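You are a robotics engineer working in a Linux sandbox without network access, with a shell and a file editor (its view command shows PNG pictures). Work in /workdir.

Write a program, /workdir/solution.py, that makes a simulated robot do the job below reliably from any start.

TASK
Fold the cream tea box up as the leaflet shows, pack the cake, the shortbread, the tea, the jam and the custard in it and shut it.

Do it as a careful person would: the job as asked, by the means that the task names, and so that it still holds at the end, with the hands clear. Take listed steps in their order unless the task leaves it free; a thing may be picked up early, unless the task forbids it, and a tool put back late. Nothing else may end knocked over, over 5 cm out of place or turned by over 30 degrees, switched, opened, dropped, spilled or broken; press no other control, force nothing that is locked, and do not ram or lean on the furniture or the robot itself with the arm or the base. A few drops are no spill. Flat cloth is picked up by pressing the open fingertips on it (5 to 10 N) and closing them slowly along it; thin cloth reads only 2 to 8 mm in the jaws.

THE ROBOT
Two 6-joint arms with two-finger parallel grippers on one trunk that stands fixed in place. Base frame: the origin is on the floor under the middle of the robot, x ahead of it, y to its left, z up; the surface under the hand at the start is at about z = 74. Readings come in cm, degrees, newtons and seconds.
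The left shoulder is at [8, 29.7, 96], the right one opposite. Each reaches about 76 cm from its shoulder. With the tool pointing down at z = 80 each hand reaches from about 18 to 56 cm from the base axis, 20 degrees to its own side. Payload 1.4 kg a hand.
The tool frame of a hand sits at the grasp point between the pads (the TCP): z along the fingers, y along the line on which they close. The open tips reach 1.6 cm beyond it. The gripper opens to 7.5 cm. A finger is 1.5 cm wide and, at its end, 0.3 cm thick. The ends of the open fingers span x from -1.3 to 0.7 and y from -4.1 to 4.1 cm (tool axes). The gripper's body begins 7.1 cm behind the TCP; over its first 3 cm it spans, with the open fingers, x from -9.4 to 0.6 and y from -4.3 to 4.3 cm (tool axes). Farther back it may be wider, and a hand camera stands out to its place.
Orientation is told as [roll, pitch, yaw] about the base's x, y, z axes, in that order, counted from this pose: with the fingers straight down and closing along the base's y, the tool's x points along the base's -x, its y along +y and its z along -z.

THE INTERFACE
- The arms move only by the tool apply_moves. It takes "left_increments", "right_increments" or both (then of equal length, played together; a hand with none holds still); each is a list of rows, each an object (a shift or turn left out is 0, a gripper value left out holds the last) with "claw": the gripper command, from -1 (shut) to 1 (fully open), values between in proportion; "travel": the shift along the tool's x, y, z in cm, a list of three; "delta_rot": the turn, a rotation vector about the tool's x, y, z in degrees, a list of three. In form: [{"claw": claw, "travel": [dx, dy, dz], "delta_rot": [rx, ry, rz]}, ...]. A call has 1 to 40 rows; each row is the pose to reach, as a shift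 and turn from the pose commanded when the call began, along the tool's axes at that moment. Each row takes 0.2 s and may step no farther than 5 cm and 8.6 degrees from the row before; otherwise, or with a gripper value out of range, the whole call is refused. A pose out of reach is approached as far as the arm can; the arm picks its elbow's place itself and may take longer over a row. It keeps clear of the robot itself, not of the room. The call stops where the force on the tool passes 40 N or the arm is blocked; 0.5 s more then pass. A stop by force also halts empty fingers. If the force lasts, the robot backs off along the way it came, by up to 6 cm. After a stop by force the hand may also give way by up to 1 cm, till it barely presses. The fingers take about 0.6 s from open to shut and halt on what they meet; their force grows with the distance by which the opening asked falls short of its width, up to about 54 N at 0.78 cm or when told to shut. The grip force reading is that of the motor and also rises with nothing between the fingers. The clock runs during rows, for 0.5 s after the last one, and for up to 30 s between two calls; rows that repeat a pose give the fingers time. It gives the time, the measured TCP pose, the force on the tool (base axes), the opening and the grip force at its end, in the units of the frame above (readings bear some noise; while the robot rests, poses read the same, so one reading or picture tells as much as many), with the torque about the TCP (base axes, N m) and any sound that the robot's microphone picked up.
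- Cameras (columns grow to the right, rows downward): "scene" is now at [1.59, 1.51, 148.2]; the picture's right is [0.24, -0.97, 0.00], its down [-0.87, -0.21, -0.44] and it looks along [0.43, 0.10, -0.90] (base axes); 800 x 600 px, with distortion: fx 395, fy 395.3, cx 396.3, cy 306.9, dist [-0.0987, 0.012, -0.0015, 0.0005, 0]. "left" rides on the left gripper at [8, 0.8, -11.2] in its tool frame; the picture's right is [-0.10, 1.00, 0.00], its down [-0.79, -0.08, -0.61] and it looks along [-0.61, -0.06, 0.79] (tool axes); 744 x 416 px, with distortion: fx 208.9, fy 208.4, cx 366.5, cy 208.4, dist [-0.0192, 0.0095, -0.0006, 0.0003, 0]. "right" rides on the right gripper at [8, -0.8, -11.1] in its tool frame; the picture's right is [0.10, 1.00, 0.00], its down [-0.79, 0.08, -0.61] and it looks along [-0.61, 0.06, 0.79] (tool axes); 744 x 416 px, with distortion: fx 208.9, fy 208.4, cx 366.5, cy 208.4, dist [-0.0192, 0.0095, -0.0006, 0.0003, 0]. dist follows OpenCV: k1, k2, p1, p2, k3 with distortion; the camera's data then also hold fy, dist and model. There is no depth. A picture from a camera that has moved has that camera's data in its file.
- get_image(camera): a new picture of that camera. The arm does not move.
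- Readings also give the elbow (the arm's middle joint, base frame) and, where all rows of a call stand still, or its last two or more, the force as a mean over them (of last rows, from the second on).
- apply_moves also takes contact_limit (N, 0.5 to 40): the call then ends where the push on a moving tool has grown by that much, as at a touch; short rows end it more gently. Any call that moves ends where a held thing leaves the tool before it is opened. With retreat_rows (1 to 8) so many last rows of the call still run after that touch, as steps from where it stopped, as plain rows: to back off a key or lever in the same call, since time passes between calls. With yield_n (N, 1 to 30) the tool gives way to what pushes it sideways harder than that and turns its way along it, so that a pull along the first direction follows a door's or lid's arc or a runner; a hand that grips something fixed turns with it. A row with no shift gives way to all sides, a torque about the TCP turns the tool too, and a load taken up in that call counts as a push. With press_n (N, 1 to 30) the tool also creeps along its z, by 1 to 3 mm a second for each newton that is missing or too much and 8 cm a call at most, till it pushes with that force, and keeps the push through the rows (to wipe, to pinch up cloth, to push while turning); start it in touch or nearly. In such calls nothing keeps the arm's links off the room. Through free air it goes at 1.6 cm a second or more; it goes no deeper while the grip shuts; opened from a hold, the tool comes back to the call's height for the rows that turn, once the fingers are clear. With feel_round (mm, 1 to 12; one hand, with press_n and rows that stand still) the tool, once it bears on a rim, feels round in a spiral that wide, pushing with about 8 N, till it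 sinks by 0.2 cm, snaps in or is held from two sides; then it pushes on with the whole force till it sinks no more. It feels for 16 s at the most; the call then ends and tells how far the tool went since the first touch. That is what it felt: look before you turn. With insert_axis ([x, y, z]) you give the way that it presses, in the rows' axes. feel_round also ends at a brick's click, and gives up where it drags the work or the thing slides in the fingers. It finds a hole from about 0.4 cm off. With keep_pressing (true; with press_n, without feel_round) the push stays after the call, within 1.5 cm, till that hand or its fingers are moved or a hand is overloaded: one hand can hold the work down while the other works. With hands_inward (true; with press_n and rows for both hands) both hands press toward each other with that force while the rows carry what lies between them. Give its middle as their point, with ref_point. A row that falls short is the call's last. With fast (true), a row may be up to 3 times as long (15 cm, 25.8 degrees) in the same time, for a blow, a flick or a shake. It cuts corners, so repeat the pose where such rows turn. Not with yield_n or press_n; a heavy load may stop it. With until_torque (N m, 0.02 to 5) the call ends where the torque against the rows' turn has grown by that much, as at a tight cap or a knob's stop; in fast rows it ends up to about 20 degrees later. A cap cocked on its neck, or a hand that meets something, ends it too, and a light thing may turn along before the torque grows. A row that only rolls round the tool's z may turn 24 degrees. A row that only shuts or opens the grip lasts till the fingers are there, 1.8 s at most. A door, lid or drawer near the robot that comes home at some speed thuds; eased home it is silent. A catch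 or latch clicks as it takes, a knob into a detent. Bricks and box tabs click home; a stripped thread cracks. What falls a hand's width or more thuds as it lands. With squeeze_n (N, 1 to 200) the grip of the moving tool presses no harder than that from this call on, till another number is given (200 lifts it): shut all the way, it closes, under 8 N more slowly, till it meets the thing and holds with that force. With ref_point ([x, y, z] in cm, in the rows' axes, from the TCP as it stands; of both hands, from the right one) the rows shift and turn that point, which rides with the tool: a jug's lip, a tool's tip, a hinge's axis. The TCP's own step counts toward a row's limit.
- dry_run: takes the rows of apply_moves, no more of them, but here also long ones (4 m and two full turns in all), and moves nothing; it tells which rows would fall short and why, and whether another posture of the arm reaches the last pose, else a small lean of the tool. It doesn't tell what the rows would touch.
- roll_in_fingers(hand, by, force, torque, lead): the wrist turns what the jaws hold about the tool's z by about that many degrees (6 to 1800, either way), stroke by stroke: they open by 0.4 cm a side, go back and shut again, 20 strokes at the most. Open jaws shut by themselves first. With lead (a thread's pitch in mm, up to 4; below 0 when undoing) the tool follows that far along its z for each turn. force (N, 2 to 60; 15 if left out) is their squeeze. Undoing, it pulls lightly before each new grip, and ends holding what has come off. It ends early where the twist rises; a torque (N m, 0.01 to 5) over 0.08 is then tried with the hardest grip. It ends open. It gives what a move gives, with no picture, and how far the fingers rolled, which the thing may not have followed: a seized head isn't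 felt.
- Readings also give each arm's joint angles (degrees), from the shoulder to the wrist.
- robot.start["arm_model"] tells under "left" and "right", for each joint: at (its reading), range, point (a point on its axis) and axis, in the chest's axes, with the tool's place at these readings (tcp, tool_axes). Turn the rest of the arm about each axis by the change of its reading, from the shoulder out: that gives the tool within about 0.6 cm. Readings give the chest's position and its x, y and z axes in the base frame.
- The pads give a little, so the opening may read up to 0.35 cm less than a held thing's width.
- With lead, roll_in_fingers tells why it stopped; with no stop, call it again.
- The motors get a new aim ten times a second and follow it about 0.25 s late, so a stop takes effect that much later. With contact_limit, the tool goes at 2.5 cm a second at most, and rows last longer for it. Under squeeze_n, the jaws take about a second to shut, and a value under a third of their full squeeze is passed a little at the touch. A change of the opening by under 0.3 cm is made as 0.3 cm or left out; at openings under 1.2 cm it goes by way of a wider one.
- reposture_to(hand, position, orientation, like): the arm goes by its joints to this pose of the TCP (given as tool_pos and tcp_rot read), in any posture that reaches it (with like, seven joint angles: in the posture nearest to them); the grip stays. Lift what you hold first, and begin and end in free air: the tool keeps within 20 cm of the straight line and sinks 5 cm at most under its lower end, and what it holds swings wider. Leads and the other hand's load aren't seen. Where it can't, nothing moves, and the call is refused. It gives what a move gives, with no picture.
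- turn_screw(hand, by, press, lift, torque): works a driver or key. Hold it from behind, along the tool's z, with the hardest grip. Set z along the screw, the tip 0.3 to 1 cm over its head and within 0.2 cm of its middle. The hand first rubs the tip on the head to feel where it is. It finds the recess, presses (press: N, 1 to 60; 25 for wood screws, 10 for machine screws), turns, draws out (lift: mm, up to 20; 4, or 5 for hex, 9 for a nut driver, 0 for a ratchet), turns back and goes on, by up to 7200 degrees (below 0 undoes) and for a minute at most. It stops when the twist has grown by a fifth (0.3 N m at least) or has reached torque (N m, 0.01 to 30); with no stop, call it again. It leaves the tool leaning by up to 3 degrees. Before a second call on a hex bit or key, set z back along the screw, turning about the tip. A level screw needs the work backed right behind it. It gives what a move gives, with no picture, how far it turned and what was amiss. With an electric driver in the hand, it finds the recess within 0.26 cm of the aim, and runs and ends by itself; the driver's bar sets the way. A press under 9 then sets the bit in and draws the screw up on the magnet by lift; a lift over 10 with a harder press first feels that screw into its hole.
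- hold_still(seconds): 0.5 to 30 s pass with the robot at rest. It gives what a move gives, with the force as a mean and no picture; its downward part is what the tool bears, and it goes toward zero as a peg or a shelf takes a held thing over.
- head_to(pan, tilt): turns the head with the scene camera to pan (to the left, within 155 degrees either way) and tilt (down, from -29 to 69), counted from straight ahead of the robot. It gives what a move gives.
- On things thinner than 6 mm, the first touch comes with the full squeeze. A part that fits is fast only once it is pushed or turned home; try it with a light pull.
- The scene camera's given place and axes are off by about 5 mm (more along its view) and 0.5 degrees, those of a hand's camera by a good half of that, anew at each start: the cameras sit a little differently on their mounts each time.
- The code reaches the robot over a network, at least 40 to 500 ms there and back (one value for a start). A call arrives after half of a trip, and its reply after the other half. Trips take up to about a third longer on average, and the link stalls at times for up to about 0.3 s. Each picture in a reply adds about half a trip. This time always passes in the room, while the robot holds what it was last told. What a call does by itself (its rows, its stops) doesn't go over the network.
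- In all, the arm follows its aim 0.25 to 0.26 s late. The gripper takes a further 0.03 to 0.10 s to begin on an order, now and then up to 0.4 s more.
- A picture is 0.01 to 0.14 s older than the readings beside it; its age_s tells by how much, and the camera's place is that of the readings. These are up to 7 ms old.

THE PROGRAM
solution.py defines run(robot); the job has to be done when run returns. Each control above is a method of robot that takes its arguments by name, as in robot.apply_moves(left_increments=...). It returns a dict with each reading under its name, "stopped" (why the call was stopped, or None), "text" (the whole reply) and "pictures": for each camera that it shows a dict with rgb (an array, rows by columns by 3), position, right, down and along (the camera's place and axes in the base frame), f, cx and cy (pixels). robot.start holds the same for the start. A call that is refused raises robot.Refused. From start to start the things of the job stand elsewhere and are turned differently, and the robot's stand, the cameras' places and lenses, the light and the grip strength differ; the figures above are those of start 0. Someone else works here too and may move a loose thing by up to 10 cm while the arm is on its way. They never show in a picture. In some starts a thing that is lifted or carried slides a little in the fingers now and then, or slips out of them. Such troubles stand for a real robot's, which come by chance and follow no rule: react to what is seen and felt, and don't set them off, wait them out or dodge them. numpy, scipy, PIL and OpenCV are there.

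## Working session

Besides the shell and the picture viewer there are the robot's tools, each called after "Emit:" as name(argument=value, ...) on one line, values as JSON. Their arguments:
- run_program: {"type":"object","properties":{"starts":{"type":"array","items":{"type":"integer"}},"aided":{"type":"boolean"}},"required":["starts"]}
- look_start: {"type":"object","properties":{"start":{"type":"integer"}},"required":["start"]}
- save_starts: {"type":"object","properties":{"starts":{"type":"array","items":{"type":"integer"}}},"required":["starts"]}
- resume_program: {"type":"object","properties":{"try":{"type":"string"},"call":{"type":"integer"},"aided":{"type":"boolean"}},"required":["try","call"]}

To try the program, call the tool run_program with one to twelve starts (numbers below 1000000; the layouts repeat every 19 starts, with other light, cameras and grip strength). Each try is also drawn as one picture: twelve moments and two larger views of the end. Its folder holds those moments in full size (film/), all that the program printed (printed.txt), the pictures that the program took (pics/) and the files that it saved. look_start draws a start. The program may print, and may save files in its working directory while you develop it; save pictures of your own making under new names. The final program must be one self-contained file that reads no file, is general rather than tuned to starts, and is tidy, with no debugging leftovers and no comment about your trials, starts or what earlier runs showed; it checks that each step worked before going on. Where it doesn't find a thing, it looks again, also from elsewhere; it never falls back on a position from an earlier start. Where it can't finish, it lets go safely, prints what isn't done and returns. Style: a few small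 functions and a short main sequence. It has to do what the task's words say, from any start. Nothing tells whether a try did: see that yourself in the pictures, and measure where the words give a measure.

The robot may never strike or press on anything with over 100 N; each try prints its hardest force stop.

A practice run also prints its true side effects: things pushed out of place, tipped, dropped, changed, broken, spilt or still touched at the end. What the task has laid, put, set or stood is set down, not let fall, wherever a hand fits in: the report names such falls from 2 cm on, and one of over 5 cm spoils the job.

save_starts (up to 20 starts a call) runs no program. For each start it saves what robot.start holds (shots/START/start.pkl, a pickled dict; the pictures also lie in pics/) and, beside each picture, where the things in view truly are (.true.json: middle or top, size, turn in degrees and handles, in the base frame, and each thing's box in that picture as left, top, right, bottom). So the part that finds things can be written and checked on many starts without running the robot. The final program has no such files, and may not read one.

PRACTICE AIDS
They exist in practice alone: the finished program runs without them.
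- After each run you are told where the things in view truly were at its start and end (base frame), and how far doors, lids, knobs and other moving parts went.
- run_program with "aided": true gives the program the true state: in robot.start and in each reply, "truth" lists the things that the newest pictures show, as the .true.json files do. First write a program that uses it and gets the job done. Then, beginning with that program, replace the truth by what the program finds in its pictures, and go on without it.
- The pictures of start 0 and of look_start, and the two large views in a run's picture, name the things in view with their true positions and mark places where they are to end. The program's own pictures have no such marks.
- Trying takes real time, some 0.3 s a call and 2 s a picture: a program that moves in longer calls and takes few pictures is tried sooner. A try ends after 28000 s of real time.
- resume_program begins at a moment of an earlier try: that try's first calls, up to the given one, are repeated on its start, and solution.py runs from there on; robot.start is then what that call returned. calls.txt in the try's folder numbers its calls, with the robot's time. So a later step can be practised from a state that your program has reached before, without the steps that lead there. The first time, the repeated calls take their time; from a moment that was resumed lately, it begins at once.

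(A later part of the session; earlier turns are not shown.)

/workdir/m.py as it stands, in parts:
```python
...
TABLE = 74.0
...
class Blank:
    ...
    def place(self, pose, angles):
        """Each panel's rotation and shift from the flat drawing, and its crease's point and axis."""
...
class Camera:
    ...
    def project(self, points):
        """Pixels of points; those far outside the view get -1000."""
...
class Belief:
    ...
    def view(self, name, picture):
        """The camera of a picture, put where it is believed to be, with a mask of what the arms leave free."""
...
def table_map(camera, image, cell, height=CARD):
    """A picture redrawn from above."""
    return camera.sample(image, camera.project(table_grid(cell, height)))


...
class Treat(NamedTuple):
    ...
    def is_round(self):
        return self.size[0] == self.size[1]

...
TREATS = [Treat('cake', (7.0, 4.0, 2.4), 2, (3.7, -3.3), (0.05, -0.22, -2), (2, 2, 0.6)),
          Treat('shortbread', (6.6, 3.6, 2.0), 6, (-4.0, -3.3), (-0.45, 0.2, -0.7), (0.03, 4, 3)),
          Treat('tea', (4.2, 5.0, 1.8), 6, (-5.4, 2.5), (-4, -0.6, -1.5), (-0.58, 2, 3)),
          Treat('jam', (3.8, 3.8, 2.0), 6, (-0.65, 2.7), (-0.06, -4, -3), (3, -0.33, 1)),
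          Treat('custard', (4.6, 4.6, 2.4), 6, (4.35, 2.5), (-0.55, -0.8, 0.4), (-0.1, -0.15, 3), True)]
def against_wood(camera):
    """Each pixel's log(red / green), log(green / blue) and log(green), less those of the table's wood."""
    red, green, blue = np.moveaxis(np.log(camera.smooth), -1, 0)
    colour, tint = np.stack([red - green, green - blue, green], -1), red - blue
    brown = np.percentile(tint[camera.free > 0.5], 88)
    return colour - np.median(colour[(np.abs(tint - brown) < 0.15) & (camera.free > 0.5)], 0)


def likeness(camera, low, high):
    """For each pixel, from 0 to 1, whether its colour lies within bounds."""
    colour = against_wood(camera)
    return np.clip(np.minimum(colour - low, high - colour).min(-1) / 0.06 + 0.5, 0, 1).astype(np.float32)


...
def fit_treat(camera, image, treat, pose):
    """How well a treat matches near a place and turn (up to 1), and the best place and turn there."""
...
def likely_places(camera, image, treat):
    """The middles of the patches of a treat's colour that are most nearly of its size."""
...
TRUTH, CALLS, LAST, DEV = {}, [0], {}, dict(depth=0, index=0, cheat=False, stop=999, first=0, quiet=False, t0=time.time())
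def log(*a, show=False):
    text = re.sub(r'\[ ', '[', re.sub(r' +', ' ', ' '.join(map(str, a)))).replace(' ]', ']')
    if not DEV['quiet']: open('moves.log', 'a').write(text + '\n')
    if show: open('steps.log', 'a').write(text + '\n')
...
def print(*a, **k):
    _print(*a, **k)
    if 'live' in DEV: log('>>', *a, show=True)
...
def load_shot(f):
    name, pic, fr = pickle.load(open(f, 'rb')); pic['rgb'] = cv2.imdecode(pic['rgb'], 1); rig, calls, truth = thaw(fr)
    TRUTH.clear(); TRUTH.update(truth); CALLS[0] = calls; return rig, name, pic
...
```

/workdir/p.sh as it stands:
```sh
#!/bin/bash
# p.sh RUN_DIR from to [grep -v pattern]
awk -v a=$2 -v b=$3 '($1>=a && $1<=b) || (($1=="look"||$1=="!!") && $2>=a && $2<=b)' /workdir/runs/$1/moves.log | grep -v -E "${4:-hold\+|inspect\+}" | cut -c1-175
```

```bash
cd /workdir; cp final_v1.py solution.py; cat runs/095_start200/steps.log | cut -c1-170; ls runs/095_start200/shot_* | tail -22 | xargs -n1 basename | tr '\n' ' '; echo; sed -n 1,22p runs/095_start207/steps.log | cut -c1-170; cat src/e_fold.py
```

```text
#1 find_box c0 t0
#5 clear_the_way c23 t42
#5 set the custard aside c25 t48
#5 set the jam aside c45 t77
#5 set the tea aside c67 t108
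#5 set the cake aside c91 t139
#5 set the shortbread aside c130 t199
#6 slide_box c156 t241
#6 slide the box into place c156 t241
 look 175 0.78 [37.8 -11.8 1.] err [-0.8 0.2 0.3]
 look 217 0.76 [37.8 -11.8 1.] err [-0.9 0.1 0.6]
#14 lift_front_edge c217 t344
 look 235 0.88 [37.8 -11.8 1.] err [-0.9 0.2 0.6] top:4/2
 look 245 0.89 [37.8 -11.7 1.] err [-1. 0.1 0.6] top:5/4
#15 slide_box c245 t390
#16 fold the left side c245 t390
 look 261 0.74 [37.6 -11.8 1.] err [-0.9 0. 0.3] LS:17?/14 LFE:0/2 LBE:0/-1
 look 274 0.76 [37.6 -11.8 1.] err [-0.8 0. 0.3] LS:23?/17 LFE:0/2 LBE:0/-0
 look 294 0.72 [37.5 -11.9 1.] err [-0.9 0.1 -0.] LS:89?/92 LFE:-16/-15 LBE:-16/-16
#17 slide_box c294 t500
#17 slide the box into place c294 t500
 look 312 0.95 [39.6 -11. 1.] err [-0.9 0.2 -0.1]
#18 fold the right side c312 t538
 look 330 0.84 [39.6 -11. 1.] err [-0.9 0.1 -0.1] RS:20/23 RFE:0/0 RBE:0?/-1
 look 348 0.86 [39.9 -11. 2.] err [-0.9 0.1 0.] RS:89/89 RFE:-14/-14 RBE:-14?/-15
#19 fold the left back ear c348 t621
 look 365 0.79 [39.9 -11. 2.] err [-0.9 0.2 0.1] LBE:100/101
#20 fold the right back ear c365 t657
 look 380 0.85 [39.9 -11. 2.] err [-0.9 0.2 0.1] RBE:99?/101
#21 clear_the_way c380 t693
#21 set the cake aside c388 t707
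>> Stopped while trying to set the cake aside: the cake is not where it was seen
>> Stopped while trying to set the cake aside: the left hand cannot reach [30. -41. 75.]
>> Stopped while trying to set the cake aside: the left hand cannot reach [30. -41. 75.]
>> Stopped while trying to set the cake aside: the left hand cannot reach [30. -41. 75.]
>> Stopped while trying to set the cake aside: the left hand cannot reach [30. -41. 75.]
>> Stopped while trying to set the cake aside: the left hand cannot reach [30. -41. 75.]
>> Gave up: could not set the cake aside. Not done: fold tray, crease lid, pack, shut
end 418 t772 real 955 cpu 73 [39.8 -10.8 2.] err [-0.8 -0. 0.1]
shot_0294_right.pkl shot_0311_scene.pkl shot_0312_right.pkl shot_0329_scene.pkl shot_0330_right.pkl shot_0347_scene.pkl shot_0348_right.pkl shot_0364_scene.pkl shot_0365_right.pkl shot_0379_scene.pkl shot_0380_right.pkl shot_0382_scene.pkl shot_0384_left.pkl shot_0386_left.pkl shot_0388_left.pkl shot_0392_left.pkl shot_0396_scene.pkl shot_0400_scene.pkl shot_0404_scene.pkl shot_0408_scene.pkl shot_0412_scene.pkl shot_0416_scene.pkl 
#1 find_box c0 t0
#5 clear_the_way c23 t42
#5 set the jam aside c25 t47
#5 set the custard aside c45 t75
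#5 set the tea aside c66 t102
#5 set the cake aside c87 t131
>> Stopped while trying to set the cake aside: the cake is not where it was seen
>> Stopped while trying to set the cake aside: the cake is not where it was seen
>> Stopped while trying to set the cake aside: a finger is held up beside the cake
>> Stopped while trying to set the cake aside: the cake is not where it was seen
#6 slide_box c209 t322
#6 slide the box into place c209 t322
 look 225 0.93 [36.7 -12.3 -4.] err [0.9 1.1 1.4]
 look 245 0.94 [35.6 -12.2 -1.] err [0.8 1.1 1.6]
 look 278 0.97 [35.6 -12.2 -1.] err [0.9 1. 2.]
#14 lift_front_edge c278 t445
 look 295 0.96 [35.5 -12.1 -1.] err [0.9 1. 2.] top:3/2
 look 307 0.96 [35.5 -11.9 -1.] err [0.9 1. 2.] top:3/3
 look 317 0.97 [35.5 -11.8 -1.] err [0.8 0.9 2.] top:5/6
#15 slide_box c317 t507
#16 fold the left side c317 t507
 look 333 0.91 [35.3 -12. -1.] err [0.9 1. 1.7] LS:17?/15 LFE:0/2 LBE:0/-2


# ---------------------------------------------------------------- folding

class Bend(NamedTuple):
    """How far, how hard and how long a crease is bent, and the least angle at which it must stay."""
    end: float
    newtons: float
    seconds: float
    need: float


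SIDE, WING, FLAP = Bend(150, 17, 30, 86), Bend(163, 4, 15, 90), Bend(110, 4, 0, 40)
EARS = {'front': Bend(158, 1, 4, 76), 'back': Bend(165, 1, 10, 86)}


def inspect(rig, hand, y, names=(), guesses=(), camera=-X_AXIS):
    """Draws a hand back to where it hides nothing, and measures creases. Returns the sum of their angles."""
    rig.go(hand, leaning(hand, rig.spot(1, y, 12), camera, hand.opening), 10)
    look(rig, hand, names, guesses)
    return sum(map(rig.belief.angle, names))


class Crease:
    """A level crease of a panel, with waypoints in the plane across it: out from the crease, and up."""

    def __init__(self, rig, name, along=0):
        _, point, out, outline = BLANK.PANELS[name]
        axes, lengthwise = rig.belief.box()[1], np.abs([out[1], out[0], 0])
        self.length = ((np.array(outline) - point) @ out).max() - 0.3 * (name == 'inner')
        self.origin = rig.spot(*point, CARD / 2) + along * axes @ lengthwise
        self.out, self.camera = axes @ [*out, 0], -axes @ lengthwise
        self.outer = np.sign(frame(DOWN, self.camera)[:, 1] @ self.out)

    def way(self, place, gap, finger, roll=0, force=(0, 0)):
        """Puts a fingertip (1 the outer, -1 the inner) at a place, with the hand rolled inward by so many radians."""
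        axes = frame(self.out * np.sin(roll) + DOWN * np.cos(roll), self.camera)
        return Way(self.origin + place[0] * self.out + place[1] * Z_AXIS, axes, gap,
                   np.array([0, self.outer * finger * gap / 2, 1.6]), force[0] * self.out + force[1] * Z_AXIS)

    def span(self, inner, outer, force=(0, 0)):
        """Puts both fingertips at their places."""
        gap = np.subtract(outer, inner)
        return self.way(inner, np.hypot(*gap), -1, np.arctan2(gap[1], gap[0]), force)


def polar(radius, degrees):
    return radius * np.array([np.cos(np.radians(degrees)), np.sin(np.radians(degrees))])


def pry(rig, hand, crease, start, end=56, nips=(0.35, 0.7, 1.05)):
    """Bends a flat panel up: one finger presses behind the crease, the other catches the edge, and the hand rolls."""
    edge = polar(crease.length, start)
    back, bite = min(2.2, 6.85 - edge[0]), min(0.9, edge[1] + 0.42)

    def stance(degrees, opening=0):
        span = polar(crease.length, degrees) + [back - 0.2, 0]
        gap, roll = np.sqrt(span @ span - bite ** 2), np.arctan2(span[1], span[0]) - np.arcsin(bite / np.hypot(*span))
        return crease.way((0.2 - back, CARD / 2), max(gap, opening), -1, roll, (0, -20))._replace(opening=opening)

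    astride, pinch = crease.way((OPEN / 4 - back, CARD / 2), OPEN, -0.5, -0.045), stance(start)
    press(rig, hand, astride, 20, 7)
    for nip in nips:
        rig.move(hand, [pinch._replace(opening=2 * abs(pinch.on[1]) - nip)], 1, 2, squeeze_n=200)
        if hand.reading('gripper_force') > 9:
            break
    hand.opening = 0
    rig.move(hand, [stance(degrees) for degrees in np.linspace(start + 2, end, 10)], 1.5, squeeze_n=12)
    hand.opening = float(hand.reading('opening'))
    rig.move(hand, [stance(end, OPEN), astride.pressing(20)], 1.5, squeeze_n=200)
    rig.rise(hand, 8)


def crease_over(rig, hand, crease, start, bend):
    """Pushes a raised panel over with the outer finger, first by its edge, then by its face, and holds it there."""
    edge, radius, end = polar(crease.length, start), crease.length - 1.4, bend.end
    low = np.clip(edge[1] - 1.8, 0.2, radius)

    def face(degrees, off=0.2, push=4):
        return crease.way(polar(radius, degrees) + polar(off, degrees - 90), 3, 1, force=polar(push, degrees + 90))

    rig.reach(hand, crease.way(edge + [1.2, 1], OPEN, 1), 7)
    rig.trace(hand, [crease.way((edge[0] + 1.2, low), OPEN, 1)])
    ways = [crease.way((edge[0], low), OPEN, 1, force=(push, 0)) for push in (0, -4)]
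    for degrees in np.arange(start + 8, 75, 8):
        out, up = polar(crease.length, degrees)
        ways.append(crease.way((out, min(low + up - edge[1], radius)), 5, 1, force=(-4, 2)))
    rig.move(hand, ways, 0.7)
    push = 3
    for degrees in np.r_[np.arange(90, end - 5, 11), end]:
        for _ in range(3 if 105 < degrees < 140 else 1):
            way = face(degrees, push=push)
            rig.trace(hand, [way])
            if degrees < 105 or np.linalg.norm(hand.where(way.on) - way.point) < 0.6:
                break
            push = min(push + 1.2, 8)
    rig.move(hand, [face(end, push=bend.newtons)], 1)
    rig.wait(bend.seconds)
    rig.move(hand, [face(degrees, 0.4, 0) for degrees in np.linspace(end, 92, 5)]
             + [crease.way((1.5, up), 3, 1) for up in (radius + 1, 8)])


def fold_panel(rig, name, along, holder, bend):
    """Creases a flat panel with the right hand till it stays up at an angle, while the left one holds the card."""
    ends, enough = itertools.count(bend.end + 6, 6), itertools.chain((16, 15, 14), itertools.cycle((10, 18)))

    def act():
        hold(rig, rig.left, *holder)
        crease, angle = Crease(rig, name, along), max(rig.belief.angle(name), 0)
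        if angle < next(enough):
            pry(rig, rig.right, crease, angle)
        else:
            end = min(next(ends), 174) if angle > 32 else bend.end
            crease_over(rig, rig.right, crease, max(angle, 15), bend._replace(end=end))

    def check():
        aside, camera = {SIDE: (-15, -Y_AXIS), WING: (-32, -Y_AXIS), FLAP: (-34, -X_AXIS)}[bend]
        ears = [child for child in BLANK.NAMES if BLANK.PANELS[child][0] == name]
        shapes = [(angle, *[ear] * len(ears)) for angle in range(0, 115, 4)
                  for ear in ((0, -15, -30, -45) if ears and angle > 75 else (0,))]
        inspect(rig, rig.right, aside, [name] + ears, shapes, camera)
        return rig.belief.angle(name) > bend.need

    persist(rig, f'fold the {name}', act, check, 14)


def swing_ear(rig, hand, s, t, bend):
    """Swings an ear in, pinches it against its side and sets that upright. s and t are the signs of its X and Y."""
    box = rig.belief.box()[1]
    axes = frame(DOWN * np.cos(0.58) - t * box[:, 1] * np.sin(0.58), t * box[:, 1])
    outer = np.sign(axes[:, 1] @ box[:, 0]) * s

    def way(inward, ahead, gap, finger, z=1.6, force=(0, 0)):
        """Puts a finger's leading edge so far inward of the ear's crease, and ahead of it along the unfolded ear."""
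        return Way(rig.spot(s * (9.65 - inward), t * (7.82 + ahead), z), axes, gap,
                   np.array([-0.6, outer * finger * gap / 2, 1.6]), box @ [-s * force[0], t * force[1], 0])

    def arc(degrees, radius, finger):
        ahead, inward = polar(radius, degrees) + polar(1, degrees - 90) * [0.5, 0.15]
        gap = 4 if finger > 0 else inward + np.interp(degrees, (120, 135), (3.3, 0.25))
        return way(inward, ahead, gap, finger, force=polar(bend.newtons, -degrees))

    rig.reach(hand, way(-5, 2.8, 7, 1, 6.5), 8)
    rig.trace(hand, [way(-5, 2.8, 7, 1), way(-3, 3.6, 5.5, 1)], 1)
    rig.trace(hand, [arc(degrees, 4.7, 1) for degrees in (0, 15, 30, 45, 60, 75, 90, 100, 110)], 3)
    rig.move(hand, [arc(75, 4.7, 1), arc(50, 4.9, 1), way(3, 6, 4, 1), way(1.8, 6, 5.1, -1)])
    for group in ((40, 70, 90), (105, 120), np.linspace(135, bend.end, 3)):
        rig.trace(hand, [arc(degrees, np.interp(degrees, (70, 135), (2.8, 4.2)), -1) for degrees in group], 3)
    rig.wait(bend.seconds)
    easing = [arc(degrees, 4.2, -1).pressing(0) for degrees in (145, 130, 110, 90, 65)]
    rig.move(hand, easing + [way(3.8, 3.5, 7, -1, 8)])
    if t > 0:
        rig.move(hand, [way(-2.6, -4, 0, 1, 8)])
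        rig.trace(hand, [way(inward, -4, 0, 1, 4.1, (1, 0)) for inward in (-2.6, -1.4, -0.4)], 1)
        rig.move(hand, [way(-2, -4, 0, 1, z) for z in (4.1, 8)])


def fold_ears(rig, hand, helper, holder, end):
    """Folds in the two ears at the front or the back end."""
    t, bend = 1 if end == 'front' else -1, EARS[end]
    for s, side in ((1, 'left'), (-1, 'right')):
        name = f'{side} {end} ear'

        def act():
            hold(rig, helper, *holder)
            swing_ear(rig, hand, s, t, bend)

        def check():
            return inspect(rig, hand, 16 * t, [name], range(-50, 115, 5)) > bend.need

        persist(rig, f'fold the {name}', act, check)


def scoop_front(rig, hand):
    """Scoops the front up with the outer finger and bends it over the ears."""
    crease = Crease(rig, 'front')
    rig.reach(hand, crease.way((12.3, 2), OPEN, 1, -0.7), 8)
    rig.trace(hand, [crease.way(place, OPEN, 1, -0.7) for place in ((12.3, 0.25), (11.9, -0.4))], 1)
    rig.move(hand, [crease.way((9.2, -0.4), OPEN, 1, -0.7)], 1)
    rig.move(hand, [crease.way(polar(9, degrees), OPEN - degrees / 29, 1, degrees / 290 - 0.7)
                    for degrees in (10, 20, 30, 45, 60, 75, 85)], 1.5)
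    arc = [crease.way(polar(4.1, degrees) + [0.8, 5.4], 4.5, 1, -0.4) for degrees in (115, 135, 155, 175)]
    rig.trace(hand, arc)
    rig.wait(3)
    rig.move(hand, arc[::-1] + [crease.way(place, 4.5, 1, -0.4) for place in ((4, 9), (6, 12))])


def inner_point(front, curl, off=0.2):
    """In the front crease's plane: where to push the inner wall, which is curled over by so many degrees."""
    return (polar(5.31, front) + polar(0.67, front + min(0.7 * curl, 85))
            + polar(np.interp(curl, (50, 90), (3.3, 3.9)), front + curl) + polar(off, front + curl - 90))


def roll_front(rig, hand):
    """Rolls the inner wall over the ears with the inner finger, while the outer one backs the front wall."""
    crease = Crease(rig, 'front')
    start, rest = rig.belief.angle('front'), rig.belief.angle('top') + rig.belief.angle('inner')

    def level(front, curl, off=0.2, push=0):
        place = inner_point(front, curl, off)
        gap = min(6, np.interp(curl, (110, 145), (1.4, 0.4)) - place[0]) if curl > 100 else 6
        return crease.way(place, gap, -1, force=(0, -push))

    def cupped(curl):
        place = inner_point(87, curl)
        return crease.span(place, (0.45, min(3.8, place[1])), (0, -2))

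    curls = np.arange(155, max(rest + 13, 47), -14)[::-1]
    if rest < 75:
        rig.reach(hand, level(start, rest, 2.5).shifted(Z_AXIS), 12)
        uptake = np.linspace((start, rest), (max(start, 76), max(rest + 8, 42)), 3)
        rig.trace(hand, [level(*angles) for angles in uptake], 1)
        ways = [level(np.interp(curl, (60, 130), (78, 87)), curl, push=2) for curl in curls]
    else:
        behind = [crease.way(polar(4, front) + [0.3, 0], OPEN, 1, -0.75) for front in np.linspace(start, 87, 3)]
        rig.reach(hand, behind[0].shifted(3.5 * crease.out), 12)
        rig.trace(hand, behind)
        ways = [cupped(curl) for curl in np.r_[min(rest, 125), curls[:-1], 155]]
    for way in ways:
        rig.trace(hand, [way], squeeze_n=10)
        if (hand.where(way.on) - way.point)[2] > 1.6:
            raise Stopped('the inner wall is caught on the ears')


def pinch_walls(rig, hand, crease):
    """Squeezes the front and inner walls together, rocking the tabs off the floor. True if a light squeeze did it."""
    hand.opening = 0
    for squeeze, height, roll in ((8, 1.7, 0), (16, 1.7, 0), (28, 1.9, -0.16), (36, 2, -0.08), (46, 2.2, 0)):
        rig.move(hand, [crease.way((-0.35, height), 0, 0, roll)], 1, 10, squeeze_n=squeeze)
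        if hand.reading('opening') < 0.98:
            return squeeze < 20


def lock_tabs(rig, hand):
    """Pinches the walls together, so that the tabs are over their slots, and wipes the inner wall down."""
    crease, clicks = Crease(rig, 'front'), rig.clicks
    for _ in range(4):
        if pinch_walls(rig, hand, crease):
            break
        hand.opening = float(hand.reading('opening'))
        rig.move(hand, [crease.way((0.2, 1.9), hand.opening + 0.9, 1)], 1, 3, squeeze_n=200)
    if not 0.7 < hand.reading('opening') < 1:
        raise Stopped('the two walls are not together between the fingers')
    for newtons in (10, 16, 22):
        if rig.clicks == clicks:
            rig.move(hand, [crease.way((-0.35, 0.3), 0, 0, force=(0, -newtons))], 1, 3, squeeze_n=16)


def release_front(rig, hand, helper):
    """Eases off, opens the fingers inside the box and lifts them out, while the other hand holds the box down."""
    crease, hand.trim = Crease(rig, 'front'), np.zeros(6)
    rig.move(hand, [hand.aimed()._replace(point=hand.where())], rest=2)
    rig.move(helper, [helper.aimed().pressing(20)])
    hand.opening = float(hand.reading('opening'))
    low, gap = hand.where()[2] - TABLE, max(hand.opening, 1.5)
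    stages = ((0.4, low, gap), (0.9, low + 0.5, 7), (0.9, max(low + 2, 8), 7))
    rig.move(hand, [crease.way((out, up), gap, 1) for out, up, gap in stages], 1.5, squeeze_n=200)


def seat_tabs(rig, hand):
    """Presses the front wall's top down, so that the tabs go right home."""
    way = leaning(hand, rig.spot(0, 7.6, 5.6), rig.belief.box()[1][:, 1], 1.5)
    rig.reach(hand, way.shifted(1.2 * Z_AXIS))
    for newtons in (3, 12, 20, 26):
        rig.move(hand, [way.pressing(newtons)], 1, 3)
    rig.rise(hand, 10)


FRONT = ['front', 'top', 'inner']
FRONT_SHAPES = [(0, top, 0) for top in range(0, 30, 5)] + [(90, 90, 90), (90, 79, 101)] + [
    (front, 0.6 * curl, 0.4 * curl) for front in range(20, 91, 10) for curl in range(20, 150, 15)]


def lift_front_edge(rig, holder):
    """Pries the front's free edge up for a finger to get under it, too little to weaken the inner wall's crease."""
    def act():
        hold(rig, rig.right, *holder)
        pry(rig, rig.left, Crease(rig, 'inner', -2.3), max(rig.belief.angle('top'), next(lifts)), 47, [0.3])

    lifts = itertools.count(0, 4)
    for _ in range(3):
        attempt(rig, 'lift the front edge', act)
        if attempt(rig, 'look at it', lambda: inspect(rig, rig.left, 22, ['top'], range(0, 40, 2)) > 4):
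            break


def fold_front(rig, holder):
    """Raises the front wall and rolls it over the ears till its tabs click."""
    belief, hand, scoops, rig.clicks = rig.belief, rig.left, itertools.count(), 0

    def slope():
        return sum(map(belief.angle, FRONT))

    def stands():
        rolled_over = inspect(rig, hand, 16, FRONT, FRONT_SHAPES) > 220
        return belief.angle('front') > 84 and (rolled_over or rig.clicks)

    def act():
        if slope() < 20 and next(scoops):
            lift_front_edge(rig, holder)
        hold(rig, rig.right, *holder)
        if slope() < 55:
            return scoop_front(rig, hand)
        try:
            roll_front(rig, hand)
            lock_tabs(rig, hand)
        except Stopped as why:
            print(f'Stopped while rolling the front wall over: {why}')
        release_front(rig, hand, rig.right)

    def check():
        if stands():
            seat_tabs(rig, hand)
            return stands() and rig.clicks

    persist(rig, 'lock the front wall', act, check, 10)
    belief.lock(FRONT + ['left side', 'right side', 'left front ear', 'right front ear'])


def fold_tray(rig):
    """The leaflet's steps 2 to 5: sides up, ears in, front wall up and rolled over."""
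    at_front, at_back = (-2.5, 11, -20), (-2.5, -6.8, 30)
    lift_front_edge(rig, at_back)
    for name, x in (('left side', CLOSE_IN), ('right side', FARTHER_OUT)):
        slide_box(rig, (x, FOLDING_Y), 11)
        fold_panel(rig, name, -4.5, at_front, SIDE)
    fold_ears(rig, rig.right, rig.left, at_front, 'back')
    clear_the_way(rig)
    fold_ears(rig, rig.left, rig.right, at_back, 'front')
    fold_front(rig, at_back)


LID = ['back', 'lid']
LIFTED_SHAPES = [(back, lid) for back in range(0, 40, 3) for lid in range(0, 40 - back, 6)]


def lid_point(back, lid, reach, off=0):
    """In the back crease's plane: the point so far along the lid, and so far off its outer face."""
    return polar(5.31, back) + polar(reach, back + lid) + polar(off + CARD / 2, back + lid - 90)


def lift_lid(rig, hand):
    """Takes the flap and creases the back wall with it, so that the lid stays clear of the table."""
    hold(rig, rig.left, -2.5, 0, -20)
    crease = Crease(rig, 'back')

    def way(back, gap, depth=2.6):
        slope = min(back - 36, 35)
        return crease.way(lid_point(back, 0, 15.3, -CARD / 2) + polar(depth, slope + 90), gap, 0, np.radians(slope))

    start = max(rig.belief.angle('back'), 0)
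    rig.reach(hand, way(start, 4, 6), 8)
    rig.trace(hand, [way(start, 4)])
    rig.move(hand, [way(start, 0)], rest=4, squeeze_n=8)
    rig.move(hand, [way(back, 0) for back in np.linspace(start, 64, 9)])
    rig.move(hand, [way(back, 0) for back in (55, 45, 35, 25, 18)] + [way(18, 3), way(18, 3, 7)], squeeze_n=200)


def crease_lid(rig):
    """Creases the flap, the wings and the back wall while the lid can still be pressed on the table."""
    clear_the_way(rig)
    slide_box(rig, (FARTHER_OUT, PACKING_Y), 1)
    fold_panel(rig, 'flap', -2, (-2.5, -4.5, -25), FLAP)
    for name, x in (('right wing', FARTHER_OUT), ('left wing', CLOSE_IN)):
        slide_box(rig, (x, PACKING_Y), 1)
        fold_panel(rig, name, -24.3, (-2.1, -9.3, -22, 28), WING)
    persist(rig, 'raise the back wall', lambda: lift_lid(rig, rig.right),
            lambda: inspect(rig, rig.right, -36, LID, LIFTED_SHAPES) > 13)
```

```bash
cd /workdir; cat > t42.py <<'E'
"""matches of a treat in shots"""
from m import *
import sys,glob
def cands(camera,treat):
    lettering = int(np.clip(0.3 * camera.lens[0, 0] / (camera.eye[2] - TABLE), 1, 3)) * 2 + 1
    image = cv2.morphologyEx(likeness(camera, treat.low, treat.high), cv2.MORPH_CLOSE, np.ones((lettering,) * 2))
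    fits = [fit_treat(camera, image, treat, np.r_[place[:2], yaw]) for place in likely_places(camera, image, treat) for yaw in (0, np.pi / 2)[treat.is_round():]]
    return image,sorted(fits,key=lambda f:-f[0])
if __name__=='__main__':
    t=next(t for t in TREATS if t.name.startswith(sys.argv[2])); ims=[]
    for n in sys.argv[3:]:
        f=glob.glob(f'runs/{sys.argv[1]}/shot_{int(n):04d}_*')[0]; rig,name,pic=load_shot(f); cam=rig.belief.view(name,pic)
        image,fits=cands(cam,t); c=np.array(TRUTH[t.name]['centre'])
        print(n,name,'true',c,TRUTH[t.name]['yaw'],'known',rig.treats.get(t),*[f'{m:.2f} {p[:2]}' for m,p in fits[:4]])
        u,v=cam.project(c).astype(int); r=50 if name=='scene' else 100
        u=np.clip(u,r,cam.rgb.shape[1]-r); v=np.clip(v,r,cam.rgb.shape[0]-r)
        a=cv2.resize(cam.rgb[v-r:v+r,u-r:u+r,::-1],(300,300),interpolation=cv2.INTER_CUBIC); b=cv2.resize((image*(.5+.5*cam.free))[v-r:v+r,u-r:u+r],(300,300))
        print('   colour',against_wood(cam)[tuple(np.clip(cam.project(c+[0,0,t.size[2]/2]).astype(int)[::-1],0,np.array(cam.rgb.shape[:2])-1))].round(2).tolist())
        ims.append(np.vstack([a,np.uint8(np.dstack([b]*3)*255)]))
    cv2.imwrite('v/x.png',np.hstack(ims))
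E
OMP_NUM_THREADS=1 python3 t42.py 095_start200 cak 382 384 386 388 396; ./p.sh 095_start200 380 396
```

```text
382 scene true [51.2 26.4 75.2] 177.0 known [50.26 26.18 -0.17] 0.66 [26.1 30.2] 0.60 [27.26 32.92] 0.58 [ 27.68 -40.3 ] 0.33 [ 28.04 -41.98]
   colour [0.3700000047683716, 0.3100000023841858, -0.6000000238418579]
384 left true [51.2 26.4 75.2] 177.0 known [26.1  30.2   1.55] 0.85 [49.2 26.8] 0.78 [49.42 27.28] 0.39 [48.54 28.12] 0.39 [48.72 27.92]
   colour [0.0, -0.07000000029802322, 0.12999999523162842]
386 left true [51.2 26.4 75.2] 177.0 known [26.1  30.2   1.55] 0.84 [49.2  26.92] 0.76 [49.34 27.4 ] 0.38 [48.1  29.24] 0.38 [48.08 29.24]
   colour [0.03999999910593033, -0.029999999329447746, 0.05999999865889549]
388 left true [51.2 26.4 75.2] 177.0 known [26.1  30.2   1.55] 0.80 [49.2  26.84] 0.72 [49.32 27.48] 0.37 [48.72 26.28] 0.37 [48.72 26.28]
   colour [0.009999999776482582, -0.09000000357627869, 0.14000000059604645]
396 scene true [51.2 26.4 75.2] 177.0 known [26.1  30.2   1.55] 0.57 [ 27.54 -40.24] 0.36 [ 29.02 -41.24] 0.29 [ 39.44 -47.38] 0.25 [ 28.22 -72.84]
   colour [0.3499999940395355, 0.3100000023841858, -0.6100000143051147]
 look 380 0.85 [39.9 -11. 2.] err [-0.9 0.2 0.1] RBE:99?/101
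390 close_look+5 l aim [-11.4 41.5 4.3] tips [-14.3 41.9 4.2] [-6.8 41.5 4.4] F [-3. -0. 2.] w 7.51 0.1 | [39.8 -10.8 2.] cus [29.3 24.8 75.2] 
391 close_look+5 l aim [-11.4 41.5 4.3] tips [-15. 41.8 4.2] [-7.5 41.3 4.2] F [1. 0. 2.] w 7.51 0.0 |
393 let_go+7 l aim [-11.4 41.5 12.] tips [-14.3 41.9 12.1] [-6.8 41.3 12.4] F [0. 1. -2.] w 7.51 0.1 |
394 let_go+7 r aim [0.9 -16.1 12.1] tips [1.4 -12.1 12.2] [1.2 -19.6 12.2] F [-4. -0. -1.] w 7.47 0.1 |
```

View /workdir/v/x.png

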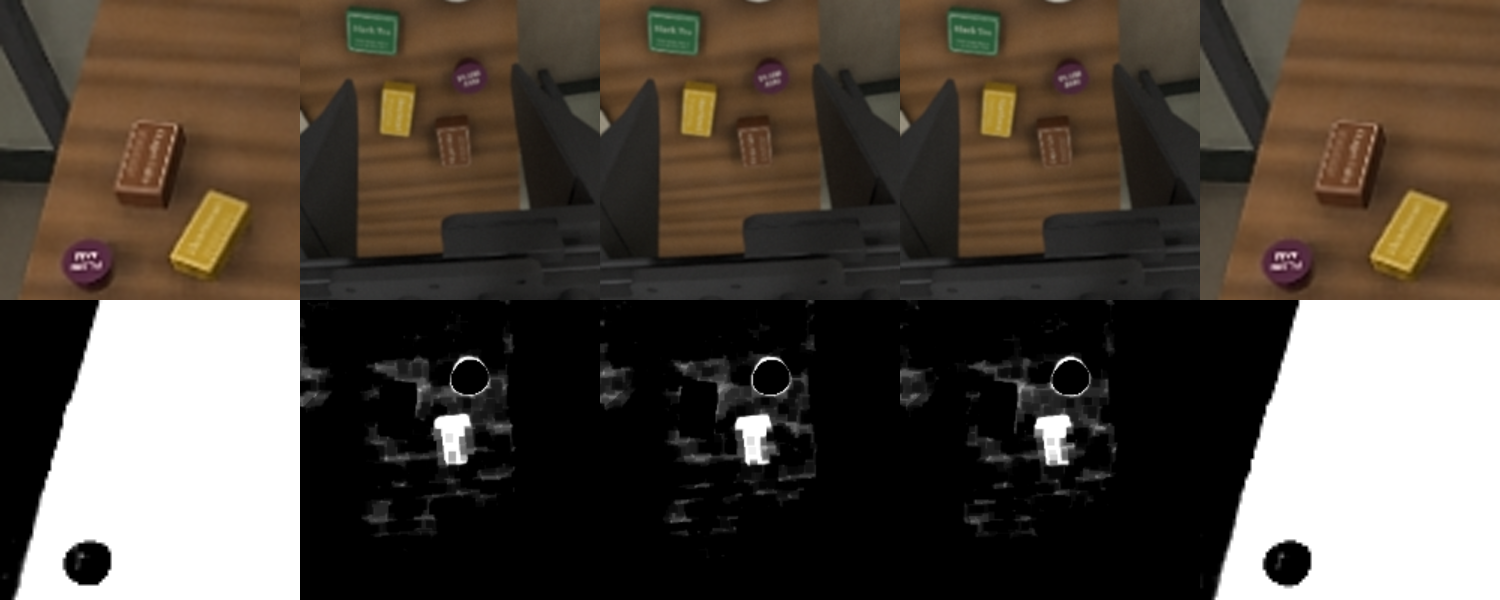

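```bash
cd /workdir; cat > t43.py <<'E'
"""wood reference in shots"""
from m import *
import sys,glob
def parts(camera):
    red, green, blue = np.moveaxis(np.log(camera.smooth), -1, 0)
    return np.stack([red - green, green - blue, green], -1), red - blue
def old(camera):
    colour,tint=parts(camera); brown = np.percentile(tint[camera.free > 0.5], 88)
    return np.median(colour[(np.abs(tint - brown) < 0.15) & (camera.free > 0.5)], 0), brown
if __name__=='__main__':
    ims=[]
    for n in (25,382):
        f=glob.glob(f'runs/095_start200/shot_{n:04d}_*')[0]; rig,name,pic=load_shot(f); cam=rig.belief.view(name,pic)
        ref,b=old(cam); colour,tint=parts(cam); print(n,ref.round(2).tolist(),b,np.percentile(tint[cam.free>.5],[70,80,85,88,90,92,95,98]).round(2).tolist())
        ims.append(np.uint8(cam.rgb[...,::-1]*(.5+.5*cam.free[...,None])))
    cv2.imwrite('v/x.png',np.hstack(ims))
E
OMP_NUM_THREADS=1 python3 t43.py; OMP_NUM_THREADS=1 python3 - <<'E'
import os; os.system("ls /workdir/runs/095_start207/shot_0[012]* | xargs -n1 basename | tr '\n' ' '")
E
./p.sh 095_start207 87 209 "close\+|let_go" | cut -c1-150 | head -70
```

```text
25 [0.3199999928474426, 0.4099999964237213, 4.28000020980835] 0.706385 [0.21, 0.29, 0.68, 0.71, 0.72, 0.73, 0.75, 0.78]
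382 [0.10000000149011612, 0.15000000596046448, 4.869999885559082] 0.34778774 [0.19, 0.25, 0.29, 0.35, 0.67, 0.71, 0.74, 0.77]
shot_0008_scene.pkl shot_0010_right.pkl shot_0012_right.pkl shot_0014_right.pkl shot_0016_right.pkl shot_0019_left.pkl shot_0021_left.pkl shot_0023_left.pkl shot_0025_scene.pkl shot_0030_left.pkl shot_0045_scene.pkl shot_0049_left.pkl shot_0066_scene.pkl shot_0070_left.pkl shot_0087_scene.pkl shot_0091_left.pkl shot_0095_scene.pkl shot_0101_left.pkl shot_0105_scene.pkl shot_0110_left.pkl shot_0120_scene.pkl shot_0126_left.pkl shot_0130_scene.pkl shot_0132_left.pkl shot_0169_scene.pkl shot_0175_left.pkl shot_0209_scene.pkl shot_0224_scene.pkl shot_0225_right.pkl shot_0244_scene.pkl shot_0245_right.pkl shot_0247_right.pkl shot_0249_right.pkl shot_0251_right.pkl shot_0253_right.pkl shot_0268_left.pkl shot_0270_left.pkl shot_0272_left.pkl shot_0277_scene.pkl shot_0278_left.pkl shot_0294_scene.pkl shot_0295_left.pkl 89 close_look+5 l aim [-3. 32.3 4.7] tips [-6.2 34.8 3.7] [-0.1 30.3 3.9] F [2. 0. 1.] w 7.5 0.0 | cak [64.8 9.2 75.2] 
90 close_look+5 l aim [-3. 32.3 4.7] tips [-5.8 34.6 4.4] [0.2 30.2 4.7] F [8. -1. -2.] w 7.5 0.0 |
97 close_look+5 l aim [6. 34.7 8.4] tips [3.2 37.1 8.5] [9.4 32.9 9.2] F [-10. 2. 0.] w 7.5 0.0 |
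98 close_look+5 l aim [6. 34.7 8.4] tips [3.1 37. 8.4] [9.3 32.8 9.1] F [-9. 1. 0.] w 7.5 0.0 |
99 close_look+5 l aim [6. 34.7 8.4] tips [2.6 36.9 7.7] [8.8 32.7 8.2] F [2. -1. 2.] w 7.5 0.1 |
100 close_look+5 l aim [6. 34.7 8.4] tips [3.4 36.7 9.] [9.6 32.5 9.7] F [-7. 2. -1.] w 7.5 0.0 |
107 close_look+5 l aim [6. 34.9 8.] tips [2.8 37.3 6.7] [8.9 32.9 7.3] F [5. -1. -1.] w 7.5 0.1 |
108 close_look+5 l aim [6. 34.9 8.] tips [3.3 37.3 8.1] [9.3 32.9 8.8] F [3. -0. -2.] w 7.5 0.0 |
109 close_look+5 l aim [6. 34.9 8.] tips [2.9 37.1 7.6] [8.9 32.7 8.2] F [9. -2. -0.] w 7.5 0.1 |
112 pick+7 l aim [6. 34.6 4.8] tips [2.6 36.6 3.9] [9.2 33.1 4.6] F [8. -1. -1.] w 7.5 0.1 |
113 pick+7 l aim [6. 34.6 4.8] tips [2.4 36.4 3.8] [9. 32.9 4.5] F [9. -2. -2.] w 7.5 0.0 |
114 pick+7 l aim [6. 34.6 4.8] tips [2.8 36.3 4.4] [9.3 32.7 5.2] F [-4. 1. -1.] w 7.5 0.1 |
115 pick+8 l aim [6. 34.6 2.8] tips [3. 36.4 4.1] [9.5 32.8 5.] F [-7. 2. 3.] w 7.49 0.1 |
116 pick+8 l aim [6. 34.6 1.3] tips [3.4 36.5 2.1] [10. 33. 3.1] F [-1. -0. 4.] w 7.48 0.1 |
122 close_look+5 l aim [6. 34.7 8.4] tips [3.3 36.8 8.5] [9.5 32.7 9.2] F [-7. 1. 1.] w 7.5 0.1 |
123 close_look+5 l aim [6. 34.7 8.4] tips [3.1 36.9 8.5] [9.3 32.7 9.1] F [1. 0. 2.] w 7.5 0.0 |
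124 close_look+5 l aim [6. 34.7 8.4] tips [2.7 36.9 7.8] [8.9 32.7 8.4] F [1. -1. -0.] w 7.5 0.1 |
125 close_look+5 l aim [6. 34.7 8.4] tips [2.8 36.9 8.] [9. 32.7 8.6] F [-7. 1. -2.] w 7.5 0.0 |
134 pick+7 l aim [5. 32.8 4.5] tips [2.5 35.2 5.1] [8.6 30.8 5.3] F [-5. 2. 1.] w 7.5 0.1 |
135 pick+7 l aim [5. 32.8 4.5] tips [1.7 35. 4.3] [7.8 30.6 4.2] F [1. 1. 1.] w 7.5 0.0 |
136 pick+7 l aim [5. 32.8 4.5] tips [1.8 35.1 4.4] [7.8 30.7 4.3] F [-6. 1. -1.] w 7.5 0.0 |
137 pick+7 l aim [5. 32.8 4.5] tips [2. 35.1 4.6] [8. 30.6 4.5] F [-3. 1. -1.] w 7.5 0.0 |
138 pick+8 l aim [5. 32.8 2.5] tips [2. 34.9 2.6] [8.1 30.5 2.7] F [-1. 1. 2.] w 7.5 0.0 |
139 pick+8 l aim [5. 32.8 1.] tips [1.6 35.1 0.4] [7.6 30.6 0.3] F [-10. 3. 2.] w 7.5 0.1 |
159 put+12 l aim [5. 32.8 4.1] tips [3.4 33.9 3.] [6.5 31.6 2.9] F [8. -2. -4.] w 3.88 3.8 | cak [65. 8.5 76.3] tilt18
161 put+14 l aim [-16.3 53.1 4.1] tips [-17.2 54.7 4.1] [-15.4 51.3 4.1] F [-0. 2. -4.] w 3.91 5.0 | cak [53.9 34.3 77.4] tilt16
162 put+20 l aim [-16.3 53.1 3.5] tips [-17.1 54.9 3.8] [-15.2 51.5 3.9] F [-4. -2. 2.] w 3.91 5.2 |
163 put+20 l aim [-16.3 53.1 2.1] tips [-17.1 54.9 2.3] [-15.2 51.4 2.3] F [-1. -0. 2.] w 3.92 5.5 | cak [54.3 34.3 76.] tilt13
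164 put+20 l aim [-16.3 53.1 1.] tips [-17. 54.9 1.2] [-15.1 51.5 1.1] F [-2. -0. 3.] w 3.92 5.3 | cak [54.5 34.3 75.4] tilt3
165 put+20 l aim [-16.3 53.1 0.2] tips [-16.9 55.1 0.8] [-15. 51.6 0.8] F [-3. -1. 4.] w 3.92 5.1 |
166 put+26 l aim [-16.3 53.1 0.3] tips [-17.1 55.5 0.8] [-14.8 51.2 0.8] F [0. 0. -0.] w 4.82 0.0 |
167 put+27 l aim [-16.3 53.1 5.1] tips [-16.7 55.6 5.8] [-14.4 51.4 5.8] F [-1. 0. -4.] w 4.82 0.1 |
171 close_look+5 l aim [-12.8 53.4 4.3] tips [-14.3 56.8 4.] [-11.3 50.2 4.] F [4. 2. 1.] w 7.27 0.1 |
172 close_look+5 l aim [-12.8 53.4 4.3] tips [-15. 56.4 3.9] [-12. 49.8 3.9] F [-2. -1. -2.] w 7.27 0.0 |
173 close_look+5 l aim [-12.8 53.4 4.3] tips [-14.3 56.7 3.9] [-11.3 50.1 3.9] F [0. -1. -2.] w 7.27 0.0 |
174 close_look+5 l aim [-12.8 53.4 4.3] tips [-13.9 56.9 4.6] [-10.9 50.2 4.6] F [4. 2. -2.] w 7.27 0.1 |
177 pick+7 l aim [-14. 54.2 3.9] tips [-15.6 57.5 4.1] [-12.2 51.1 4.] F [1. -0. -3.] w 7.27 0.1 |
178 pick+8 l aim [-14. 54.2 1.9] tips [-15.3 57.5 2.6] [-12. 51. 2.6] F [-6. -3. 0.] w 7.27 0.0 |
179 pick+8 l aim [-14. 54.2 0.4] tips [-16.1 57.3 0.2] [-12.8 50.8 0.2] F [-1. 0. -0.] w 7.27 0.0 |
199 put+12 l aim [-14.9 53.7 3.8] tips [-15.8 55.5 4.2] [-14. 52. 4.2] F [8. 3. -1.] w 3.95 3.1 | cak [53.9 34. 79.3] tilt1
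201 put+14 l aim [-21.9 34.9 3.8] tips [-22. 37. 3.9] [-21.6 33. 3.9] F [5. -1. -1.] w 3.95 2.6 | cak [40. 19.5 78.4] tilt2
202 put+20 l aim [-21.9 34.9 3.2] tips [-22.1 37. 3.3] [-21.7 33.1 3.3] F [-4. -2. 0.] w 3.95 2.5 | cak [40. 19.7 77.9] tilt2
203 put+20 l aim [-21.9 34.9 1.8] tips [-21.9 36.9 1.9] [-21.5 33. 1.9] F [-0. -0. 1.] w 3.95 3.2 | cak [40.2 19.5 76.6] tilt2
204 put+20 l aim [-21.9 34.9 0.7] tips [-22.1 36.9 0.6] [-21.7 32.9 0.6] F [-0. -0. 1.] w 3.95 3.3 | cak [40. 19.5 75.3] tilt1
205 put+20 l aim [-21.9 34.9 -0.1] tips [-22.1 36.8 0.5] [-21.7 32.9 0.5] F [-0. -0. 6.] w 3.95 3.4 |
206 put+26 l aim [-21.9 34.9 0.] tips [-22. 37.3 0.1] [-21.5 32.5 0.1] F [1. 0. 1.] w 4.84 0.1 |
207 put+27 l aim [-21.9 34.9 4.8] tips [-22.1 37.3 4.6] [-21.6 32.5 4.6] F [0. -1. -3.] w 4.84 0.0 |
```

View /workdir/v/x.png

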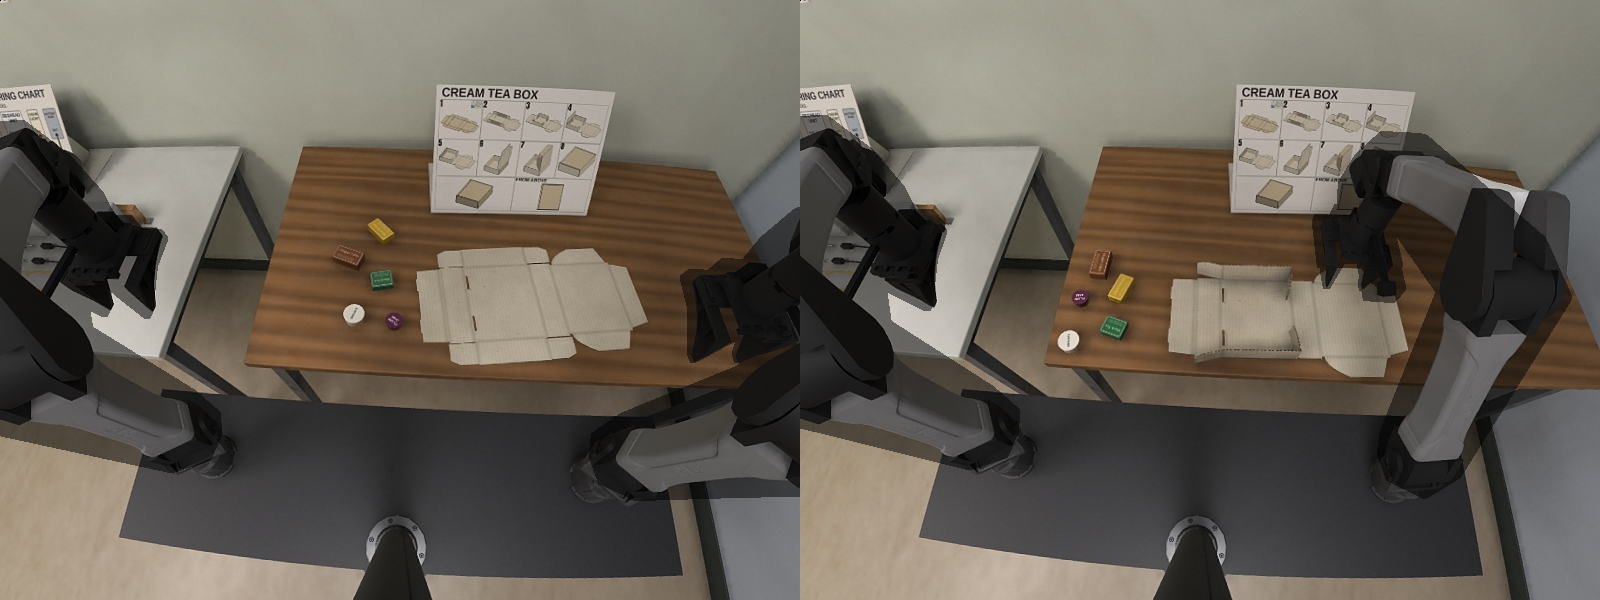

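```bash
cd /workdir; OMP_NUM_THREADS=1 python3 t42.py 095_start207 cak 95 101 110 126 132; cat > t44.py <<'E'
from t43 import *
def new(camera):
    colour,tint=parts(camera)
    top=table_map(camera,np.dstack([tint,camera.free]),1,0)[25:75,30:105]
    ok=top[...,1]>.99
    if not ok.any(): return np.zeros(3),0,0,0
    brown=np.percentile(top[ok,0],88)
    return np.median(colour[(np.abs(tint - brown) < 0.15) & (camera.free > 0.5)], 0), brown, ok.sum(), (np.abs(top[ok,0]-brown)<.15).mean()
rows=[]
for d in sorted(sum([glob.glob(f'runs/{int(r):03d}_start*') for r in sys.argv[1:]],[])):
    out=[];mn=(1,0);low=[]
    for f in sorted(glob.glob(d+'/shot_*.pkl')):
        if 'right' in f: continue
        rig,name,pic=load_shot(f); cam=rig.belief.view(name,pic); (a,b),(c,e,n,share)=old(cam),new(cam)
        if np.abs(a-c)[:2].max()>.012 or abs(a-c)[2]>.05: out.append(f'{f[-14:-4].strip("_t")}: {b:.2f}/{e:.2f} {np.abs(a-c)[:2].max():.2f}')
        mn=min(mn,(round(share,2),n,f[-14:-4]))
    print(d[5:],'least share',mn,len(out),out[:6],flush=True)
E
OMP_NUM_THREADS=1 timeout 560 python3 t44.py 95
```

```text
95 scene true [64.8  9.2 75.2] 26.0 known [55.38 11.74  0.56] 0.80 [64.32 10.52] 0.79 [64.24 10.52] 0.79 [64.2 10.5] 0.63 [64.2  10.66]
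   colour [0.029999999329447746, -0.07999999821186066, 0.09000000357627869]
101 left true [64.8  9.2 75.2] 26.0 known [64.32 10.52  0.61] 0.54 [62.54 10.  ] 0.54 [62.52 10.  ] 0.53 [62.52 10.  ] 0.48 [63.82 10.36]
   colour [-0.15000000596046448, -0.23999999463558197, 0.5600000023841858]
110 left true [64.8  9.2 75.2] 26.0 known [64.38 10.72  0.57] 0.58 [63.34 10.6 ] 0.58 [63.32 10.6 ] 0.58 [63.32 10.6 ] 0.57 [63.9  10.28]
   colour [-0.12999999523162842, -0.23999999463558197, 0.5299999713897705]
126 left true [64.8  9.2 75.2] 26.0 known [64.3  10.52  0.61] 0.53 [62.28  9.84] 0.50 [64.22 10.64] 0.49 [63.44 11.08] 0.47 [62.66 10.4 ]
   colour [-0.03999999910593033, -0.14000000059604645, 0.09000000357627869]
132 left true [64.8  9.2 75.2] 26.0 known [64.2  10.58  0.53] 0.57 [61.28  9.56] 0.52 [63.48 11.2 ] 0.52 [61.02  9.32] 0.38 [62.9   8.48]
   colour [-0.05999999865889549, -0.10000000149011612, -0.4399999976158142]
095_start200 least share (np.float64(0.33), np.int64(1294), '_0023_left') 22 ['0021_lef: 0.69/0.72 0.01', '0174_scene: 0.33/0.77 0.27', '0216_scene: 0.33/0.75 0.26', '0234_scene: 0.28/0.76 0.26', '0235_lef: 0.69/0.76 0.02', '0244_scene: 0.28/0.76 0.26']
095_start201 least share (np.float64(0.27), np.int64(1428), '_0023_left') 22 ['0208_lef: 0.74/0.81 0.02', '0233_scene: 0.38/0.84 0.27', '0243_scene: 0.38/0.84 0.27', '0254_scene: 0.38/0.84 0.27', '0271_scene: 0.32/0.85 0.31', '0293_scene: 0.32/0.85 0.31']
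095_start202 least share (np.float64(0.23), np.int64(1422), '_0141_left') 13 ['0021_lef: 0.73/0.79 0.02', '0039_lef: 0.75/0.80 0.02', '0143_lef: 0.71/0.79 0.03', '0172_scene: 0.40/0.76 0.24', '0184_scene: 0.43/0.76 0.22', '0194_scene: 0.45/0.76 0.20']
095_start203 least share (np.float64(0.23), np.int64(1053), '_0154_left') 26 ['0021_lef: 0.69/0.78 0.03', '0180_scene: 0.19/0.70 0.28', '0190_scene: 0.19/0.70 0.28', '0202_scene: 0.19/0.70 0.28', '0221_scene: 0.19/0.69 0.29', '0240_scene: 0.19/0.69 0.29']
095_start204 least share (np.float64(0.21), np.int64(1488), '_0140_left') 4 ['0142_lef: 0.70/0.74 0.02', '0199_scene: 0.44/0.83 0.25', '0210_scene: 0.44/0.83 0.24', '0228_scene: 0.48/0.84 0.22']
095_start205 least share (np.float64(0.24), np.int64(1383), '_0128_left') 24 ['0130_lef: 0.76/0.80 0.01', '0156_scene: 0.33/0.84 0.30', '0169_scene: 0.33/0.84 0.30', '0186_scene: 0.33/0.84 0.31', '0196_scene: 0.33/0.84 0.31', '0212_scene: 0.33/0.85 0.31']
095_start206 least share (np.float64(0.17), np.int64(1465), '_0185_left') 6 ['0187_lef: 0.67/0.73 0.02', '0214_scene: 0.59/0.74 0.02', '0224_scene: 0.59/0.74 0.02', '0240_scene: 0.29/0.74 0.28', '0255_scene: 0.30/0.75 0.27', '0293_scene: 0.42/0.74 0.20']
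095_start207 least share (np.float64(0.24), np.int64(1357), '_0023_left') 12 ['0294_scene: 0.50/0.82 0.20', '0306_scene: 0.57/0.82 0.07', '0316_scene: 0.55/0.82 0.10', '0332_scene: 0.32/0.82 0.28', '0350_scene: 0.33/0.83 0.28', '0385_scene: 0.34/0.82 0.27']
095_start208 least share (np.float64(0.3), np.int64(1359), '_0023_left') 28 ['0160_lef: 0.67/0.72 0.01', '0185_scene: 0.19/0.70 0.28', '0196_scene: 0.19/0.69 0.28', '0206_scene: 0.19/0.69 0.28', '0223_scene: 0.18/0.69 0.30', '0236_scene: 0.18/0.69 0.30']
095_start209 least share (np.float64(0.12), np.int64(1017), '_0128_left') 11 ['0124_lef: 0.73/0.70 0.02', '0147_scene: 0.52/0.82 0.16', '0158_scene: 0.53/0.82 0.15', '0174_scene: 0.33/0.80 0.27', '0183_scene: 0.33/0.80 0.27', '0198_scene: 0.34/0.81 0.27']
```

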